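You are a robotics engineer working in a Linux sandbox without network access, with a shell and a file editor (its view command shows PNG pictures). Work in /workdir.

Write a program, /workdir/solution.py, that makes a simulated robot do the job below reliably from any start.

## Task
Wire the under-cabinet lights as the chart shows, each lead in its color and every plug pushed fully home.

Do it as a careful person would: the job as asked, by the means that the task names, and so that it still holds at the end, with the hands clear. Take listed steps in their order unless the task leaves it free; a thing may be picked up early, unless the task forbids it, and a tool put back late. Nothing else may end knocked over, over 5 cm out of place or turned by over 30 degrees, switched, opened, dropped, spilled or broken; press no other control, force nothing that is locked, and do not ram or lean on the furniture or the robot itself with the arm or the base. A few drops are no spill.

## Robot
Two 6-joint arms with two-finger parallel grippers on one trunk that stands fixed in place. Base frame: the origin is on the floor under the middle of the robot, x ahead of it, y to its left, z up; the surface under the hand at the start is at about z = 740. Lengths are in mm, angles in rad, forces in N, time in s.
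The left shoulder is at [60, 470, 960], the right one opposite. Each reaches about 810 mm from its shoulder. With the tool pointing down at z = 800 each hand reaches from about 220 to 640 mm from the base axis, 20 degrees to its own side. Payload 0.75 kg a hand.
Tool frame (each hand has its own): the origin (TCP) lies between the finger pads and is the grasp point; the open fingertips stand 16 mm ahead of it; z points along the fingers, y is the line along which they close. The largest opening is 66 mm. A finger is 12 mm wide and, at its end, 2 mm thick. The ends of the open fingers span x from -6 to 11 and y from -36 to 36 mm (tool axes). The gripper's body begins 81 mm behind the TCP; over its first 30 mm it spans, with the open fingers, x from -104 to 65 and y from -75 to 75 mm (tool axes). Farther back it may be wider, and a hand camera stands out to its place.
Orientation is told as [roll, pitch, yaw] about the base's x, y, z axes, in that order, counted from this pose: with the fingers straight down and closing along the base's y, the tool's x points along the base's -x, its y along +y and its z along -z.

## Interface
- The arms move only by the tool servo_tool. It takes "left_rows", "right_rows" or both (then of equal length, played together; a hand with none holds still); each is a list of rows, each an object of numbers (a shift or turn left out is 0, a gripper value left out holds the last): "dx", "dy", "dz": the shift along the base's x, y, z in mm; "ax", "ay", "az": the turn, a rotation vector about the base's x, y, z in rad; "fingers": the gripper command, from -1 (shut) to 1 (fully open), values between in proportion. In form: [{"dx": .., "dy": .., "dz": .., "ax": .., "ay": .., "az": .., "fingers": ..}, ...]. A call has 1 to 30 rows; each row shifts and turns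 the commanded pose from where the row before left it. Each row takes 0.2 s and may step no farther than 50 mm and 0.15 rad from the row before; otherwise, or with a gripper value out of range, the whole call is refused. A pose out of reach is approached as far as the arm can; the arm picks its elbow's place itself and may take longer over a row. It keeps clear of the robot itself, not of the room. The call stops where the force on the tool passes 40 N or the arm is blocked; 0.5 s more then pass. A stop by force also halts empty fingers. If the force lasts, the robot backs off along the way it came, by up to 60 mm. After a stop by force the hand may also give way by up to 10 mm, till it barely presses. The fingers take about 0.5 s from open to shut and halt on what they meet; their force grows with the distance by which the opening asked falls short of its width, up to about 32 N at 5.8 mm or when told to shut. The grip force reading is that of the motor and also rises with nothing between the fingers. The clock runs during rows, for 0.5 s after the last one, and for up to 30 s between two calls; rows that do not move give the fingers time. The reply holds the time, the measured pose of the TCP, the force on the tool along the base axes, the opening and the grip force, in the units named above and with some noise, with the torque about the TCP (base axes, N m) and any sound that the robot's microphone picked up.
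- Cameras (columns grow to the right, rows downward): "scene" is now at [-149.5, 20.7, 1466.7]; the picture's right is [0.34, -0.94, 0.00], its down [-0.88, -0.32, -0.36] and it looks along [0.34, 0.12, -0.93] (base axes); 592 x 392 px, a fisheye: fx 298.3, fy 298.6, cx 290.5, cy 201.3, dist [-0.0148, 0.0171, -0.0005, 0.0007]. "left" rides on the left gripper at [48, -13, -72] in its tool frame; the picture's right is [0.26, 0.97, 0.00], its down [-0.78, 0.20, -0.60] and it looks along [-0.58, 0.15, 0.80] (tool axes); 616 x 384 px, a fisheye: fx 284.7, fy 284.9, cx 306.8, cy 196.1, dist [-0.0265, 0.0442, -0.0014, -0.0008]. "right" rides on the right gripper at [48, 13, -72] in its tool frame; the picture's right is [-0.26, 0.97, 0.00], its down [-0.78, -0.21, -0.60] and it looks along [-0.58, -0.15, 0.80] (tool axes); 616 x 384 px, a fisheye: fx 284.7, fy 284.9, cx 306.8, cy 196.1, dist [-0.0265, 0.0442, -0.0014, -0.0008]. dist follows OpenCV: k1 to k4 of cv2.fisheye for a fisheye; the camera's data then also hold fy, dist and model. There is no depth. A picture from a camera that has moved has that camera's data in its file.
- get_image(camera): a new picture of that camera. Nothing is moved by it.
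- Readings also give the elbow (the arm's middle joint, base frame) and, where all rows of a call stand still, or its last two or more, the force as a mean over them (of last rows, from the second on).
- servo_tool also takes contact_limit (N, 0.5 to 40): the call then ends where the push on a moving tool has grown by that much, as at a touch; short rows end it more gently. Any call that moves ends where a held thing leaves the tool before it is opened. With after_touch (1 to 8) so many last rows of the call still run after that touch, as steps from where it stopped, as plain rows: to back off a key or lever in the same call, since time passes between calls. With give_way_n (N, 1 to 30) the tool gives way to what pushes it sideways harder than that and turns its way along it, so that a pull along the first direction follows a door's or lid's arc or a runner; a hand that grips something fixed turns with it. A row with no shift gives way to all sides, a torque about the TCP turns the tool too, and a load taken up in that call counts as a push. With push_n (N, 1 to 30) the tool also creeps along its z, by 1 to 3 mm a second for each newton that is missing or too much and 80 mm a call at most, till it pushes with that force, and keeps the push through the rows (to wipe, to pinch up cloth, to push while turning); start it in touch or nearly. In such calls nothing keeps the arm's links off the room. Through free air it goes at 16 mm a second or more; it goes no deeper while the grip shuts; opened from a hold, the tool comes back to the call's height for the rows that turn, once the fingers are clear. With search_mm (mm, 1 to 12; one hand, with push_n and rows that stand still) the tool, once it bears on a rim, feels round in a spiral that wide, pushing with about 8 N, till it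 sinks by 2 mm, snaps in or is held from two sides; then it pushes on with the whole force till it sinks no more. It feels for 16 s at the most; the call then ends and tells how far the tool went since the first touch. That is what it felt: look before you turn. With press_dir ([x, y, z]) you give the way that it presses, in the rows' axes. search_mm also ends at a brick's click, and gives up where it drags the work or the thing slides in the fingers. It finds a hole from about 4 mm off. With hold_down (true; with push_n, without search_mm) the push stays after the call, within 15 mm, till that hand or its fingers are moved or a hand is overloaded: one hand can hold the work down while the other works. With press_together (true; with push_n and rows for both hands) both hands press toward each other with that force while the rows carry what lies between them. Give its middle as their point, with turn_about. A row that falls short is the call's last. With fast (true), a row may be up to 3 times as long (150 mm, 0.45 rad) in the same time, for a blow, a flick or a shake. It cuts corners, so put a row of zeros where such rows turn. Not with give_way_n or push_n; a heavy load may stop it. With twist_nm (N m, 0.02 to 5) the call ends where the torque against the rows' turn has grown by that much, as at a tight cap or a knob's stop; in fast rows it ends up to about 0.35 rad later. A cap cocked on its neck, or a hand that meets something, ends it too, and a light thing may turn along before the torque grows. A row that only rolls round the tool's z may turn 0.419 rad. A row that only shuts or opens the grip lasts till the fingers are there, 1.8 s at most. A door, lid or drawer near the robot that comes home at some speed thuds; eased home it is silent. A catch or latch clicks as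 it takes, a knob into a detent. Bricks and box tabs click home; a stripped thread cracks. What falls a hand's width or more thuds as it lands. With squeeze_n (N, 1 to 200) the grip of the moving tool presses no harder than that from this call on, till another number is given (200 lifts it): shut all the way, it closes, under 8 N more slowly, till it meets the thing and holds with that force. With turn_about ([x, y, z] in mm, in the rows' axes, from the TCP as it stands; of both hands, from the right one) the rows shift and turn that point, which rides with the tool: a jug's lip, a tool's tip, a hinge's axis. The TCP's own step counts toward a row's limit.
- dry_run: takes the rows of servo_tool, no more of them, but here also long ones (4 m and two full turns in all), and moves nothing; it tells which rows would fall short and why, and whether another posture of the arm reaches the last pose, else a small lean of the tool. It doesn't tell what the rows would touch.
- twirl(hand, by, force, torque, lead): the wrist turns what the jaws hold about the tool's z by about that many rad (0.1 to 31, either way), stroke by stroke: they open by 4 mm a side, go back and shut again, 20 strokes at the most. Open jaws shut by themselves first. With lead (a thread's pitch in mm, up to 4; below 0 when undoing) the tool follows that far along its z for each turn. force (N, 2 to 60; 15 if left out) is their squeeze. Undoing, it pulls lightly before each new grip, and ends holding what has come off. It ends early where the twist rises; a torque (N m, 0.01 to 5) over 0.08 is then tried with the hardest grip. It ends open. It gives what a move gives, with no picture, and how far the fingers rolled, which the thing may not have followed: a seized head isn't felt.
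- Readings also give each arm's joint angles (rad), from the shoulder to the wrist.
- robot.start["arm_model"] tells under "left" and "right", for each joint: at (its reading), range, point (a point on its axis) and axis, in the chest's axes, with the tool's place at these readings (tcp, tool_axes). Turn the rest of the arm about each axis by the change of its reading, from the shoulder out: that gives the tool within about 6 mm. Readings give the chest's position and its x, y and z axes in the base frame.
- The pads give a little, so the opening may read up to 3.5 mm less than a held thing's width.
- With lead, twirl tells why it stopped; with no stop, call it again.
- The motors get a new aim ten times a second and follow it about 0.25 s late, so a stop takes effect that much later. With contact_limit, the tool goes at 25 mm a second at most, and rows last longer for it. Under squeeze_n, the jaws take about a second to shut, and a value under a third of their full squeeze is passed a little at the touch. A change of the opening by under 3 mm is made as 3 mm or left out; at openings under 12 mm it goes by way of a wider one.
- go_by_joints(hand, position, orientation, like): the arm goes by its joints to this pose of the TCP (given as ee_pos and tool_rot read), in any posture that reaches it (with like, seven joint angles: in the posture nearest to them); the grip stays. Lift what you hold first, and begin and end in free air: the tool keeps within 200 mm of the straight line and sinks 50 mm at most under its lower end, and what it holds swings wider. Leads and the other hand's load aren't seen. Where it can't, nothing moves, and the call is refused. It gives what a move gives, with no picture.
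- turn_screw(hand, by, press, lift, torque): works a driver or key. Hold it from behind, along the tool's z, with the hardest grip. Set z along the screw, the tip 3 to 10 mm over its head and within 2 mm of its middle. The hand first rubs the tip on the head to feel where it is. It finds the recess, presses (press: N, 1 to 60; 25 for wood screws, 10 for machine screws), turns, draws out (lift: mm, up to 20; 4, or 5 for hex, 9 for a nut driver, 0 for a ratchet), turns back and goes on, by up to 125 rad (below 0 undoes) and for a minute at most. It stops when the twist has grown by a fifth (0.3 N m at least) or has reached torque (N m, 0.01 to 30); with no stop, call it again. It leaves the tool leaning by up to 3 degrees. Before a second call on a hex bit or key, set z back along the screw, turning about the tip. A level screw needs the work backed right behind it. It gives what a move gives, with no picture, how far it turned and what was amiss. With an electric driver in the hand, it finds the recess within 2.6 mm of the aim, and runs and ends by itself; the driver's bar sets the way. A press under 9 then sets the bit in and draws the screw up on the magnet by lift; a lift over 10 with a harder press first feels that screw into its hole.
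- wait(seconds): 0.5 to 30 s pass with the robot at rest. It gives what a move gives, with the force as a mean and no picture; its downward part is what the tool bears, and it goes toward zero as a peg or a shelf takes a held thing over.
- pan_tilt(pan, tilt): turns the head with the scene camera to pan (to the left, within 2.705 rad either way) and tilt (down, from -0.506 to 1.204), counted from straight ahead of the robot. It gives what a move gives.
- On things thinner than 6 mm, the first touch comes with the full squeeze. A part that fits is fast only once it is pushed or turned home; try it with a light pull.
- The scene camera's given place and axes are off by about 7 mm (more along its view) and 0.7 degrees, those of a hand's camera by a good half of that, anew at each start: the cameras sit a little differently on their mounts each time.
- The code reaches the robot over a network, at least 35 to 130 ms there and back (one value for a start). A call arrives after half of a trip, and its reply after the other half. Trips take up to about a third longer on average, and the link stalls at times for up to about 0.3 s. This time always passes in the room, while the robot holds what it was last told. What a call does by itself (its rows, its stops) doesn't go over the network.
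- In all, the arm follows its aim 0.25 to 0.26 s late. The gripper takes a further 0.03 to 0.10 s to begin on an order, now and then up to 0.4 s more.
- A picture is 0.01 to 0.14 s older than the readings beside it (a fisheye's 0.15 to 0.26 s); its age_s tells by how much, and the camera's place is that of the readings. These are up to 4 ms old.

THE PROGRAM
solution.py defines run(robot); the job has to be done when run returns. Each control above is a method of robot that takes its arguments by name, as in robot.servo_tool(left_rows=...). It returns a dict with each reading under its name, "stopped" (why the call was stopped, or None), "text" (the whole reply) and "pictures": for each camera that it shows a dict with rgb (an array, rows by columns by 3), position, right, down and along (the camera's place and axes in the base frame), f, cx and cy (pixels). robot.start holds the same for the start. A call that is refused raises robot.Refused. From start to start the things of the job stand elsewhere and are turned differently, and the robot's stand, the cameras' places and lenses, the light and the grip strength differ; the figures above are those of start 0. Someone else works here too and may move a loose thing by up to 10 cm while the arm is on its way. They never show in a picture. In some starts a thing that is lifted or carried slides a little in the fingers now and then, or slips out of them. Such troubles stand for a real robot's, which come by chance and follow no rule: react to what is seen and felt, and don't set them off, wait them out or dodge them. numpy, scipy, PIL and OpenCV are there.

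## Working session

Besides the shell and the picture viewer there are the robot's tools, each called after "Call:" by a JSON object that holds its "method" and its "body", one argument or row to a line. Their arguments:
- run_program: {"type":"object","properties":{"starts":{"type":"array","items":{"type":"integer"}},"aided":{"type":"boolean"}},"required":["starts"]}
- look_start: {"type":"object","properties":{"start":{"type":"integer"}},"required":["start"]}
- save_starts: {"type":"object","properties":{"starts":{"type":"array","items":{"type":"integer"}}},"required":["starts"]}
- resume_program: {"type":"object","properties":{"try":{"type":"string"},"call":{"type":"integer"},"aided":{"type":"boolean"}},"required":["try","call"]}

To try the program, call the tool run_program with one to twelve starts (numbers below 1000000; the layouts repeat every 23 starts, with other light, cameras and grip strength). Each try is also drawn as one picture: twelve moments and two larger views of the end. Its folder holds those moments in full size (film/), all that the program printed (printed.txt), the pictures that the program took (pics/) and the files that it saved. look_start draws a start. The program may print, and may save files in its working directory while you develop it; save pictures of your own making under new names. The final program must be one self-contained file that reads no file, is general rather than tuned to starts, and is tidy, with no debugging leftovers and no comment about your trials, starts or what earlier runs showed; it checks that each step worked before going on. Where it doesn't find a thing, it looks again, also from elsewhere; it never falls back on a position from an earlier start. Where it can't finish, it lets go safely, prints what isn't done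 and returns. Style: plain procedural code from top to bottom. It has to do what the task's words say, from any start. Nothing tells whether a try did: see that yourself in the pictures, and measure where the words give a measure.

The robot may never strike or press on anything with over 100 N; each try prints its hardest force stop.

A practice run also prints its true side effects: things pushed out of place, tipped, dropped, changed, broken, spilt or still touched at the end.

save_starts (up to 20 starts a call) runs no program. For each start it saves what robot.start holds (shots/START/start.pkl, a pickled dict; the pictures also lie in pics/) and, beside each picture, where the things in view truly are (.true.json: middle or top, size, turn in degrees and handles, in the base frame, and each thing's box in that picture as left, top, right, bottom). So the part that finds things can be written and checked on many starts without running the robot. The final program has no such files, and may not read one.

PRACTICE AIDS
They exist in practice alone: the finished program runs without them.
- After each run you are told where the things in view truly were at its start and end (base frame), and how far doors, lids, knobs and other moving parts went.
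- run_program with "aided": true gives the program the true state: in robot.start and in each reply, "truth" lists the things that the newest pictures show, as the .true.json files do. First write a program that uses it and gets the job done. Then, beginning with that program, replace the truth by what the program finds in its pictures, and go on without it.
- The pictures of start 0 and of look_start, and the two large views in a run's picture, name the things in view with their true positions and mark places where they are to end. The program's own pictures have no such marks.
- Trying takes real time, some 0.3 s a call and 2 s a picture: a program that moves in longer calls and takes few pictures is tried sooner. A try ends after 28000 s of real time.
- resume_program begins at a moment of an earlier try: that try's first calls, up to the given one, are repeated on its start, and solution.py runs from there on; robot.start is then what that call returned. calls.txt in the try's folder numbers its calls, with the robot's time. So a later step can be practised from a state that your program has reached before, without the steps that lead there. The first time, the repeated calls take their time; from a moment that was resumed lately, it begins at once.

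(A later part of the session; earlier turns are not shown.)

Call:
{"method": "run_program", "body": {
  "starts": [11500,11502,11503,11506,11508,11509,11511,11512,11514,11517,11520,11518]
}}

```text
start 11500: the program ran to its end; ended at 692 s after 623 calls; force stops 1, the hardest at 40 N; side effects: none; picture: runs/031_start11500/film.png
truly, at the start (base frame, mm): black lead middle [235.0, 291.0, 743.0]; black plug middle [299.0, 387.0, 747.0], turned -57.0 degrees; black plug middle [343.0, 308.0, 747.0], turned -57.0 degrees; black lead middle [288.0, 206.0, 743.0]; black plug middle [403.0, 229.0, 747.0], turned -100.0 degrees; black plug middle [373.0, 143.0, 747.0], turned -100.0 degrees; white lead middle [273.0, 70.0, 743.0]; white plug middle [380.0, 92.0, 747.0], turned -99.0 degrees; white plug middle [368.0, 16.0, 747.0], turned -99.0 degrees; white lead middle [261.0, -27.0, 743.0]; white plug middle [375.0, -40.0, 747.0], turned -118.0 degrees; white plug middle [322.0, -113.0, 747.0], turned -118.0 degrees; white lead middle [295.0, -276.0, 743.0]; white plug middle [399.0, -227.0, 747.0], turned -88.0 degrees; white plug middle [398.0, -317.0, 747.0], turned -88.0 degrees; wiring chart middle [714.0, 58.0, 873.0], turned -88.0 degrees
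truly, at the end (base frame, mm): black lead middle [374.0, 287.0, 756.0]; black plug middle [476.0, 335.0, 772.0], turned -90.0 degrees; black plug middle [476.0, 245.0, 772.0], turned -90.0 degrees; black lead middle [383.0, 114.0, 758.0]; black plug middle [476.0, 205.0, 772.0], turned -90.0 degrees; black plug middle [476.0, 26.0, 772.0], turned -90.0 degrees; white lead middle [379.0, 48.0, 756.0]; white plug middle [476.0, 115.0, 772.0], turned -90.0 degrees; white plug middle [475.0, -19.0, 772.0], turned -87.0 degrees; white lead middle [378.0, -118.0, 756.0]; white plug middle [476.0, -52.0, 772.0], turned -90.0 degrees; white plug middle [476.0, -180.0, 772.0], turned -90.0 degrees; white lead middle [385.0, -186.0, 759.0]; white plug middle [476.0, -86.0, 772.0], turned -90.0 degrees; white plug middle [476.0, -285.0, 772.0], turned -90.0 degrees; wiring chart middle [714.0, 58.0, 873.0], turned -88.0 degrees
All ten plugs are in.

start 11502: the program ran to its end; ended at 955 s after 769 calls; force stops 0; side effects: none; picture: runs/031_start11502/film.png
truly, at the start (base frame, mm): black lead middle [253.0, 366.0, 738.0]; black plug middle [366.0, 341.0, 747.0], turned -126.0 degrees; black plug middle [308.0, 272.0, 747.0], turned -126.0 degrees; black lead middle [285.0, 194.0, 743.0]; black plug middle [401.0, 181.0, 747.0], turned -118.0 degrees; black plug middle [347.0, 108.0, 747.0], turned -118.0 degrees; white lead middle [286.0, 1.0, 743.0]; white plug middle [398.0, -9.0, 747.0], turned -118.0 degrees; white plug middle [352.0, -87.0, 747.0], turned -118.0 degrees; white lead middle [305.0, -107.0, 743.0]; white plug middle [419.0, -91.0, 747.0], turned -104.0 degrees; white plug middle [387.0, -176.0, 747.0], turned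 -104.0 degrees; white lead middle [316.0, -273.0, 743.0]; white plug middle [418.0, -222.0, 747.0], turned -86.0 degrees; white plug middle [419.0, -312.0, 747.0], turned -86.0 degrees; wiring chart middle [733.0, -136.0, 873.0], turned -93.0 degrees
truly, at the end (base frame, mm): black lead middle [374.0, 238.0, 756.0]; black plug middle [476.0, 285.0, 772.0], turned -90.0 degrees; black plug middle [476.0, 195.0, 772.0], turned -90.0 degrees; black lead middle [383.0, 63.0, 758.0]; black plug middle [476.0, 155.0, 772.0], turned -90.0 degrees; black plug middle [476.0, -24.0, 772.0], turned -90.0 degrees; white lead middle [378.0, -2.0, 756.0]; white plug middle [476.0, 65.0, 772.0], turned -90.0 degrees; white plug middle [476.0, -68.0, 772.0], turned -90.0 degrees; white lead middle [378.0, -168.0, 756.0]; white plug middle [476.0, -102.0, 772.0], turned -90.0 degrees; white plug middle [476.0, -230.0, 772.0], turned -90.0 degrees; white lead middle [385.0, -236.0, 759.0]; white plug middle [476.0, -136.0, 772.0], turned -90.0 degrees; white plug middle [476.0, -335.0, 772.0], turned -90.0 degrees; wiring chart middle [733.0, -136.0, 873.0], turned -93.0 degrees
All ten plugs are in.

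start 11503: the program ran to its end; ended at 740 s after 655 calls; force stops 0; side effects: none; picture: runs/031_start11503/film.png
truly, at the start (base frame, mm): black lead middle [359.0, 469.0, 743.0]; black plug middle [474.0, 457.0, 747.0], turned -119.0 degrees; black plug middle [424.0, 381.0, 747.0], turned -119.0 degrees; black lead middle [393.0, 262.0, 743.0]; black plug middle [488.0, 331.0, 747.0], turned -76.0 degrees; black plug middle [496.0, 240.0, 747.0], turned -76.0 degrees; white lead middle [330.0, 15.0, 744.0]; white plug middle [421.0, 82.0, 747.0], turned -77.0 degrees; white plug middle [437.0, -7.0, 747.0], turned -77.0 degrees; white lead middle [339.0, 51.0, 743.0]; white plug middle [429.0, 123.0, 747.0], turned -73.0 degrees; white plug middle [444.0, 34.0, 747.0], turned -74.0 degrees; white lead middle [329.0, -183.0, 743.0]; white plug middle [427.0, -124.0, 747.0], turned -82.0 degrees; white plug middle [434.0, -214.0, 747.0], turned -82.0 degrees
truly, at the end (base frame, mm): black lead middle [424.0, 388.0, 756.0]; black plug middle [526.0, 435.0, 772.0], turned -90.0 degrees; black plug middle [526.0, 345.0, 772.0], turned -90.0 degrees; black lead middle [434.0, 214.0, 757.0]; black plug middle [526.0, 305.0, 772.0], turned -90.0 degrees; black plug middle [526.0, 126.0, 772.0], turned -90.0 degrees; white lead middle [428.0, -14.0, 756.0]; white plug middle [526.0, 48.0, 772.0], turned -91.0 degrees; white plug middle [526.0, -80.0, 772.0], turned -90.0 degrees; white lead middle [429.0, 145.0, 754.0]; white plug middle [526.0, 215.0, 772.0], turned -90.0 degrees; white plug middle [526.0, 82.0, 772.0], turned -90.0 degrees; white lead middle [436.0, -85.0, 755.0]; white plug middle [526.0, 14.0, 772.0],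 turned -90.0 degrees; white plug middle [526.0, -185.0, 772.0], turned -90.0 degrees; wiring chart middle [780.0, 59.0, 873.0], turned -102.0 degrees
All ten plugs are in.

start 11506: the program ran to its end; ended at 685 s after 617 calls; force stops 2, the hardest at 40 N; side effects: none; picture: runs/031_start11506/film.png
truly, at the start (base frame, mm): black lead middle [268.0, 278.0, 742.0]; black plug middle [371.0, 331.0, 747.0], turned -85.0 degrees; black plug middle [371.0, 241.0, 747.0], turned -85.0 degrees; black lead middle [347.0, 265.0, 743.0]; black plug middle [462.0, 245.0, 747.0], turned -121.0 degrees; black plug middle [403.0, 176.0, 747.0], turned -121.0 degrees; white lead middle [319.0, 48.0, 743.0]; white plug middle [431.0, 42.0, 747.0], turned -117.0 degrees; white plug middle [387.0, -37.0, 747.0], turned -117.0 degrees; white lead middle [340.0, -62.0, 743.0]; white plug middle [451.0, -37.0, 747.0], turned -99.0 degrees; white plug middle [428.0, -124.0, 747.0], turned -99.0 degrees; white lead middle [390.0, -239.0, 743.0]; white plug middle [491.0, -184.0, 747.0], turned -84.0 degrees; white plug middle [495.0, -274.0, 747.0], turned -84.0 degrees
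truly, at the end (base frame, mm): black lead middle [424.0, 343.0, 756.0]; black plug middle [526.0, 385.0, 772.0], turned -90.0 degrees; black plug middle [526.0, 295.0, 772.0], turned -90.0 degrees; black lead middle [433.0, 165.0, 758.0]; black plug middle [526.0, 255.0, 772.0], turned -90.0 degrees; black plug middle [526.0, 76.0, 772.0], turned -90.0 degrees; white lead middle [428.0, 99.0, 756.0]; white plug middle [526.0, 165.0, 772.0], turned -90.0 degrees; white plug middle [526.0, 32.0, 772.0], turned -90.0 degrees; white lead middle [428.0, -65.0, 756.0]; white plug middle [526.0, -2.0, 772.0], turned -89.0 degrees; white plug middle [526.0, -130.0, 772.0], turned -90.0 degrees; white lead middle [435.0, -136.0, 758.0]; white plug middle [526.0, -36.0, 772.0], turned -90.0 degrees; white plug middle [526.0, -235.0, 772.0], turned -90.0 degrees; wiring chart middle [772.0, 33.0, 873.0], turned -86.0 degrees
All ten plugs are in.

start 11508: the program ran to its end; ended at 623 s after 588 calls; force stops 0; side effects: none; picture: runs/031_start11508/film.png
truly, at the start (base frame, mm): black lead middle [282.0, 293.0, 743.0]; black plug middle [386.0, 344.0, 747.0], turned -87.0 degrees; black plug middle [384.0, 254.0, 747.0], turned -87.0 degrees; black lead middle [363.0, 191.0, 743.0]; black plug middle [468.0, 243.0, 747.0], turned -85.0 degrees; black plug middle [462.0, 152.0, 747.0], turned -85.0 degrees; white lead middle [320.0, -65.0, 744.0]; white plug middle [427.0, -26.0, 747.0], turned -93.0 degrees; white plug middle [415.0, -116.0, 747.0], turned -92.0 degrees; white lead middle [344.0, -35.0, 743.0]; white plug middle [444.0, 22.0, 747.0], turned -84.0 degrees; white plug middle [445.0, -69.0, 747.0], turned -82.0 degrees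; white lead middle [342.0, -271.0, 743.0]; white plug middle [435.0, -204.0, 747.0], turned -77.0 degrees; white plug middle [450.0, -292.0, 747.0], turned -77.0 degrees
truly, at the end (base frame, mm): black lead middle [424.0, 288.0, 756.0]; black plug middle [526.0, 335.0, 772.0], turned -90.0 degrees; black plug middle [526.0, 245.0, 772.0], turned -90.0 degrees; black lead middle [433.0, 114.0, 758.0]; black plug middle [526.0, 205.0, 772.0], turned -90.0 degrees; black plug middle [526.0, 26.0, 772.0], turned -91.0 degrees; white lead middle [428.0, -117.0, 756.0]; white plug middle [526.0, -52.0, 772.0], turned -90.0 degrees; white plug middle [526.0, -180.0, 772.0], turned -90.0 degrees; white lead middle [429.0, 46.0, 756.0]; white plug middle [526.0, 115.0, 772.0], turned -90.0 degrees; white plug middle [526.0, -18.0, 772.0], turned -90.0 degrees; white lead middle [435.0, -186.0, 759.0]; white plug middle [526.0, -86.0, 772.0], turned -90.0 degrees; white plug middle [526.0, -285.0, 772.0], turned -90.0 degrees; wiring chart middle [794.0, 32.0, 873.0], turned -92.0 degrees
All ten plugs are in.

start 11509: the program ran to its end; ended at 702 s after 625 calls; force stops 4, the hardest at 40 N; side effects: none; picture: runs/031_start11509/film.png
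truly, at the start (base frame, mm): black lead middle [274.0, 238.0, 742.0]; black plug middle [348.0, 326.0, 747.0], turned -62.0 degrees; black plug middle [383.0, 243.0, 747.0], turned -62.0 degrees; black lead middle [337.0, 93.0, 743.0]; black plug middle [425.0, 170.0, 747.0], turned -70.0 degrees; black plug middle [442.0, 81.0, 747.0], turned -70.0 degrees; white lead middle [313.0, -138.0, 744.0]; white plug middle [403.0, -70.0, 747.0], turned -78.0 degrees; white plug middle [420.0, -159.0, 747.0], turned -75.0 degrees; white lead middle [373.0, -180.0, 743.0]; white plug middle [471.0, -120.0, 747.0], turned -81.0 degrees; white plug middle [476.0, -211.0, 747.0], turned -81.0 degrees; white lead middle [290.0, -348.0, 743.0]; white plug middle [369.0, -264.0, 747.0], turned -66.0 degrees; white plug middle [401.0, -349.0, 747.0], turned -66.0 degrees
truly, at the end (base frame, mm): black lead middle [424.0, 237.0, 756.0]; black plug middle [526.0, 285.0, 772.0], turned -90.0 degrees; black plug middle [526.0, 195.0, 772.0], turned -90.0 degrees; black lead middle [434.0, 64.0, 756.0]; black plug middle [526.0, 155.0, 772.0], turned -90.0 degrees; black plug middle [526.0, -24.0, 772.0], turned -91.0 degrees; white lead middle [428.0, -2.0, 756.0]; white plug middle [525.0, 65.0, 772.0], turned -88.0 degrees; white plug middle [526.0, -68.0, 772.0], turned -90.0 degrees; white lead middle [428.0, -168.0, 756.0]; white plug middle [526.0, -102.0, 772.0], turned -90.0 degrees; white plug middle [526.0, -230.0, 772.0], turned -90.0 degrees; white lead middle [435.0, -236.0, 759.0]; white plug middle [526.0, -136.0, 772.0], turned -90.0 degrees; white plug middle [526.0, -335.0, 772.0], turned -90.0 degrees; wiring chart middle [734.0, -40.0, 873.0], turned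 -92.0 degrees
All ten plugs are in.

start 11511: the program ran to its end; ended at 699 s after 622 calls; force stops 1, the hardest at 40 N; side effects: none; picture: runs/031_start11511/film.png
truly, at the start (base frame, mm): black lead middle [330.0, 435.0, 743.0]; black plug middle [445.0, 449.0, 747.0], turned -106.0 degrees; black plug middle [413.0, 364.0, 747.0], turned -106.0 degrees; black lead middle [292.0, 290.0, 743.0]; black plug middle [408.0, 307.0, 747.0], turned -103.0 degrees; black plug middle [374.0, 222.0, 747.0], turned -103.0 degrees; white lead middle [372.0, 173.0, 743.0]; white plug middle [489.0, 167.0, 747.0], turned -122.0 degrees; white plug middle [438.0, 93.0, 747.0], turned -122.0 degrees; white lead middle [358.0, 33.0, 743.0]; white plug middle [472.0, 49.0, 747.0], turned -103.0 degrees; white plug middle [440.0, -36.0, 747.0], turned -105.0 degrees; white lead middle [279.0, -33.0, 743.0]; white plug middle [386.0, 6.0, 747.0], turned -93.0 degrees; white plug middle [377.0, -84.0, 747.0], turned -94.0 degrees; wiring chart middle [762.0, 66.0, 873.0], turned -96.0 degrees
truly, at the end (base frame, mm): black lead middle [424.0, 389.0, 756.0]; black plug middle [526.0, 435.0, 772.0], turned -90.0 degrees; black plug middle [526.0, 345.0, 772.0], turned -90.0 degrees; black lead middle [433.0, 214.0, 758.0]; black plug middle [526.0, 305.0, 772.0], turned -90.0 degrees; black plug middle [526.0, 126.0, 772.0], turned -90.0 degrees; white lead middle [429.0, 139.0, 756.0]; white plug middle [526.0, 215.0, 772.0], turned -90.0 degrees; white plug middle [526.0, 82.0, 772.0], turned -90.0 degrees; white lead middle [428.0, -17.0, 756.0]; white plug middle [526.0, 48.0, 772.0], turned -90.0 degrees; white plug middle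 [526.0, -80.0, 772.0], turned -90.0 degrees; white lead middle [434.0, -86.0, 759.0]; white plug middle [526.0, 14.0, 772.0], turned -89.0 degrees; white plug middle [526.0, -185.0, 772.0], turned -90.0 degrees; wiring chart middle [762.0, 66.0, 873.0], turned -96.0 degrees
All ten plugs are in.

start 11512: the program ran to its end; ended at 741 s after 657 calls; force stops 0; side effects: none; picture: runs/031_start11512/film.png
truly, at the start (base frame, mm): black lead middle [289.0, 319.0, 743.0]; black plug middle [359.0, 411.0, 747.0], turned -60.0 degrees; black plug middle [398.0, 329.0, 747.0], turned -60.0 degrees; black lead middle [240.0, 115.0, 743.0]; black plug middle [338.0, 180.0, 747.0], turned -78.0 degrees; black plug middle [342.0, 89.0, 747.0], turned -78.0 degrees; white lead middle [324.0, -40.0, 745.0]; white plug middle [408.0, 36.0, 747.0], turned -71.0 degrees; white plug middle [431.0, -52.0, 747.0], turned -70.0 degrees; white lead middle [305.0, -67.0, 744.0]; white plug middle [409.0, -16.0, 747.0], turned -83.0 degrees; white plug middle [404.0, -106.0, 747.0], turned -87.0 degrees; white lead middle [328.0, -133.0, 743.0]; white plug middle [441.0, -165.0, 747.0], turned -125.0 degrees; white plug middle [377.0, -229.0, 747.0], turned -129.0 degrees; wiring chart middle [710.0, 88.0, 873.0], turned -91.0 degrees
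truly, at the end (base frame, mm): black lead middle [374.0, 337.0, 756.0]; black plug middle [476.0, 385.0, 772.0], turned -90.0 degrees; black plug middle [476.0, 295.0, 772.0], turned -90.0 degrees; black lead middle [384.0, 169.0, 758.0]; black plug middle [476.0, 255.0, 772.0], turned -90.0 degrees; black plug middle [476.0, 76.0, 772.0], turned -90.0 degrees; white lead middle [379.0, 98.0, 756.0]; white plug middle [476.0, 165.0, 772.0], turned -90.0 degrees; white plug middle [476.0, 32.0, 772.0], turned -90.0 degrees; white lead middle [378.0, -65.0, 756.0]; white plug middle [476.0, -2.0, 772.0], turned -90.0 degrees; white plug middle [476.0, -130.0, 772.0], turned -90.0 degrees; white lead middle [385.0, -135.0, 758.0]; white plug middle [476.0, -36.0, 772.0], turned -90.0 degrees; white plug middle [476.0, -235.0, 772.0], turned -90.0 degrees; wiring chart middle [710.0, 88.0, 873.0], turned -91.0 degrees
All ten plugs are in.

start 11514: the program ran to its end; ended at 652 s after 601 calls; force stops 3, the hardest at 40 N; side effects: none; picture: runs/031_start11514/film.png
truly, at the start (base frame, mm): black lead middle [330.0, 308.0, 743.0]; black plug middle [421.0, 378.0, 747.0], turned -75.0 degrees; black plug middle [438.0, 289.0, 747.0], turned -75.0 degrees; black lead middle [319.0, 155.0, 743.0]; black plug middle [419.0, 216.0, 747.0], turned -80.0 degrees; black plug middle [421.0, 125.0, 747.0], turned -80.0 degrees; white lead middle [314.0, 43.0, 743.0]; white plug middle [427.0, 44.0, 747.0], turned -113.0 degrees; white plug middle [388.0, -38.0, 747.0], turned -113.0 degrees; white lead middle [353.0, -136.0, 743.0]; white plug middle [449.0, -72.0, 747.0], turned -79.0 degrees; white plug middle [457.0, -162.0,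 747.0], turned -78.0 degrees; white lead middle [348.0, -179.0, 744.0]; white plug middle [444.0, -117.0, 747.0], turned -80.0 degrees; white plug middle [454.0, -207.0, 747.0], turned -80.0 degrees
truly, at the end (base frame, mm): black lead middle [424.0, 287.0, 756.0]; black plug middle [526.0, 335.0, 772.0], turned -90.0 degrees; black plug middle [526.0, 245.0, 772.0], turned -90.0 degrees; black lead middle [433.0, 114.0, 758.0]; black plug middle [526.0, 205.0, 772.0], turned -90.0 degrees; black plug middle [526.0, 26.0, 772.0], turned -90.0 degrees; white lead middle [428.0, 49.0, 756.0]; white plug middle [526.0, 115.0, 772.0], turned -90.0 degrees; white plug middle [526.0, -18.0, 772.0], turned -90.0 degrees; white lead middle [428.0, -118.0, 756.0]; white plug middle [526.0, -52.0, 772.0], turned -90.0 degrees; white plug middle [526.0, -180.0, 772.0], turned -90.0 degrees; white lead middle [435.0, -186.0, 759.0]; white plug middle [526.0, -86.0, 772.0], turned -90.0 degrees; white plug middle [526.0, -285.0, 772.0], turned -90.0 degrees; wiring chart middle [757.0, 50.0, 873.0], turned -84.0 degrees
All ten plugs are in.

start 11517: the program ran to its end; ended at 689 s after 606 calls; force stops 0; side effects: none; picture: runs/031_start11517/film.png
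truly, at the start (base frame, mm): black lead middle [362.0, 398.0, 743.0]; black plug middle [458.0, 467.0, 747.0], turned -77.0 degrees; black plug middle [467.0, 376.0, 747.0], turned -77.0 degrees; black lead middle [327.0, 316.0, 744.0]; black plug middle [435.0, 299.0, 747.0], turned -122.0 degrees; black plug middle [395.0, 230.0, 747.0], turned -124.0 degrees; white lead middle [371.0, 144.0, 743.0]; white plug middle [480.0, 172.0, 747.0], turned -98.0 degrees; white plug middle [463.0, 84.0, 747.0], turned -98.0 degrees; white lead middle [378.0, -13.0, 743.0]; white plug middle [484.0, 30.0, 747.0], turned -90.0 degrees; white plug middle [474.0, -60.0, 747.0], turned -90.0 degrees; white lead middle [269.0, -99.0, 742.0]; white plug middle [384.0, -90.0, 747.0], turned -109.0 degrees; white plug middle [350.0, -174.0, 747.0], turned -109.0 degrees
truly, at the end (base frame, mm): black lead middle [424.0, 387.0, 756.0]; black plug middle [526.0, 435.0, 772.0], turned -90.0 degrees; black plug middle [526.0, 345.0, 772.0], turned -90.0 degrees; black lead middle [433.0, 214.0, 758.0]; black plug middle [526.0, 305.0, 772.0], turned -90.0 degrees; black plug middle [526.0, 126.0, 772.0], turned -90.0 degrees; white lead middle [428.0, 148.0, 756.0]; white plug middle [526.0, 215.0, 772.0], turned -90.0 degrees; white plug middle [526.0, 82.0, 772.0], turned -90.0 degrees; white lead middle [428.0, -19.0, 756.0]; white plug middle [526.0, 48.0, 772.0], turned -90.0 degrees; white plug middle [526.0, -80.0, 772.0], turned -90.0 degrees; white lead middle [435.0, -85.0, 759.0]; white plug middle [526.0, 14.0, 772.0], turned -89.0 degrees; white plug middle [526.0, -185.0, 772.0], turned -90.0 degrees; wiring chart middle [785.0, 88.0, 873.0], turned -104.0 degrees
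All ten plugs are in.

start 11520: the program ran to its end; ended at 666 s after 599 calls; force stops 1, the hardest at 40 N; side effects: none; picture: runs/031_start11520/film.png
truly, at the start (base frame, mm): black lead middle [336.0, 343.0, 743.0]; black plug middle [442.0, 389.0, 747.0], turned -89.0 degrees; black plug middle [437.0, 299.0, 747.0], turned -89.0 degrees; black lead middle [287.0, 158.0, 743.0]; black plug middle [382.0, 225.0, 747.0], turned -76.0 degrees; black plug middle [390.0, 135.0, 747.0], turned -76.0 degrees; white lead middle [257.0, 30.0, 743.0]; white plug middle [362.0, 68.0, 747.0], turned -93.0 degrees; white plug middle [354.0, -21.0, 747.0], turned -93.0 degrees; white lead middle [259.0, -35.0, 744.0]; white plug middle [355.0, 28.0, 747.0], turned -79.0 degrees; white plug middle [363.0, -62.0, 747.0], turned -79.0 degrees; white lead middle [294.0, -198.0, 743.0]; white plug middle [406.0, -223.0, 747.0], turned -126.0 degrees; white plug middle [349.0, -293.0, 747.0], turned -126.0 degrees; wiring chart middle [742.0, -29.0, 873.0], turned -93.0 degrees
truly, at the end (base frame, mm): black lead middle [374.0, 287.0, 756.0]; black plug middle [476.0, 335.0, 772.0], turned -90.0 degrees; black plug middle [476.0, 245.0, 772.0], turned -90.0 degrees; black lead middle [383.0, 114.0, 758.0]; black plug middle [476.0, 205.0, 772.0], turned -90.0 degrees; black plug middle [476.0, 26.0, 772.0], turned -90.0 degrees; white lead middle [378.0, 49.0, 756.0]; white plug middle [476.0, 115.0, 772.0], turned -90.0 degrees; white plug middle [476.0, -18.0, 772.0], turned -90.0 degrees; white lead middle [378.0, -118.0, 756.0]; white plug middle [476.0, -52.0, 772.0], turned -90.0 degrees; white plug middle [476.0, -180.0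, 772.0], turned -90.0 degrees; white lead middle [385.0, -186.0, 759.0]; white plug middle [476.0, -86.0, 772.0], turned -90.0 degrees; white plug middle [476.0, -285.0, 772.0], turned -90.0 degrees; wiring chart middle [742.0, -29.0, 873.0], turned -93.0 degrees
All ten plugs are in.

start 11518: the program ran to its end; ended at 718 s after 642 calls; force stops 1, the hardest at 40 N; side effects: none; picture: runs/031_start11518/film.png
truly, at the start (base frame, mm): black lead middle [285.0, 305.0, 743.0]; black plug middle [401.0, 312.0, 747.0], turned -109.0 degrees; black plug middle [365.0, 229.0, 747.0], turned -109.0 degrees; black lead middle [318.0, 86.0, 744.0]; black plug middle [390.0, 178.0, 747.0], turned -60.0 degrees; black plug middle [423.0, 93.0, 747.0], turned -59.0 degrees; white lead middle [312.0, -22.0, 745.0]; white plug middle [375.0, 14.0, 747.0], turned -64.0 degrees; white plug middle [411.0, -69.0, 747.0], turned -64.0 degrees; white lead middle [260.0, -184.0, 743.0]; white plug middle [338.0, -100.0, 747.0], turned -65.0 degrees; white plug middle [367.0, -186.0, 747.0], turned -65.0 degrees; white lead middle [237.0, -336.0, 743.0]; white plug middle [329.0, -268.0, 747.0], turned -77.0 degrees; white plug middle [345.0, -357.0, 747.0], turned -77.0 degrees; wiring chart middle [706.0, -71.0, 873.0], turned -90.0 degrees
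truly, at the end (base frame, mm): black lead middle [374.0, 237.0, 756.0]; black plug middle [476.0, 285.0, 772.0], turned -90.0 degrees; black plug middle [476.0, 195.0, 772.0], turned -90.0 degrees; black lead middle [384.0, 64.0, 755.0]; black plug middle [476.0, 155.0, 772.0], turned -90.0 degrees; black plug middle [476.0, -24.0, 772.0], turned -91.0 degrees; white lead middle [403.0, 35.0, 761.0]; white plug middle [476.0, 65.0, 772.0], turned -90.0 degrees; white plug middle [475.0, -68.0, 772.0], turned -92.0 degrees; white lead middle [378.0, -167.0, 756.0]; white plug middle [476.0, -102.0, 772.0], turned -90.0 degrees; white plug middle [476.0, -230.0, 772.0], turned -90.0 degrees; white lead middle [385.0, -236.0, 759.0]; white plug middle [476.0, -136.0, 772.0], turned -90.0 degrees; white plug middle [476.0, -335.0, 772.0], turned -90.0 degrees; wiring chart middle [706.0, -71.0, 873.0], turned -90.0 degrees
All ten plugs are in.
```

```bash
cd /workdir; cmp solution.py final_030.py && cmp solution.py runs/031_start11500/solution.py && echo same; sed -n '1,3p;58,61p' runs/031_start11509/calls.txt | cut -c1-220; cat runs/03[01]_*/calls.txt | grep -oiE "thud|pop|snap|click|left the tool|leaves|slipp?[a-z]*|blocked|stopped[^,;:]*" | sed 's/[0-9]\+/N/g' | sort | uniq -c; cat runs/03[01]_*/printed.txt | sort | uniq -c
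```

```text
same
1 2.4 s servo_tool
2 5.0 s servo_tool
3 6.3 s pan_tilt
58 66.4 s servo_tool
59 67.2 s servo_tool
60 68.1 s servo_tool
61 69.1 s servo_tool
     24 All ten plugs are in.
```

View /workdir/runs/031_start11509/film.png

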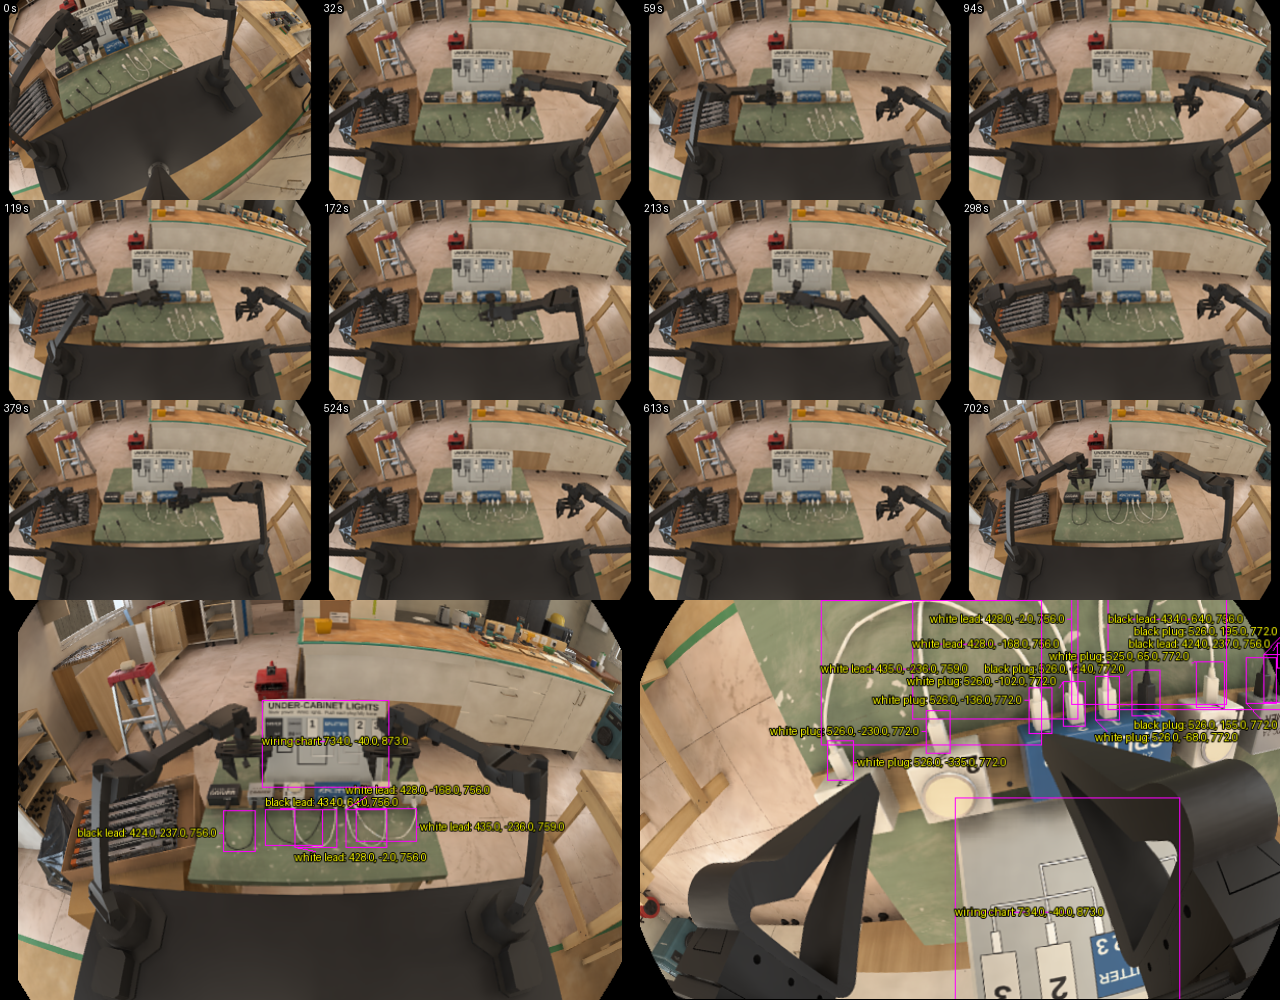

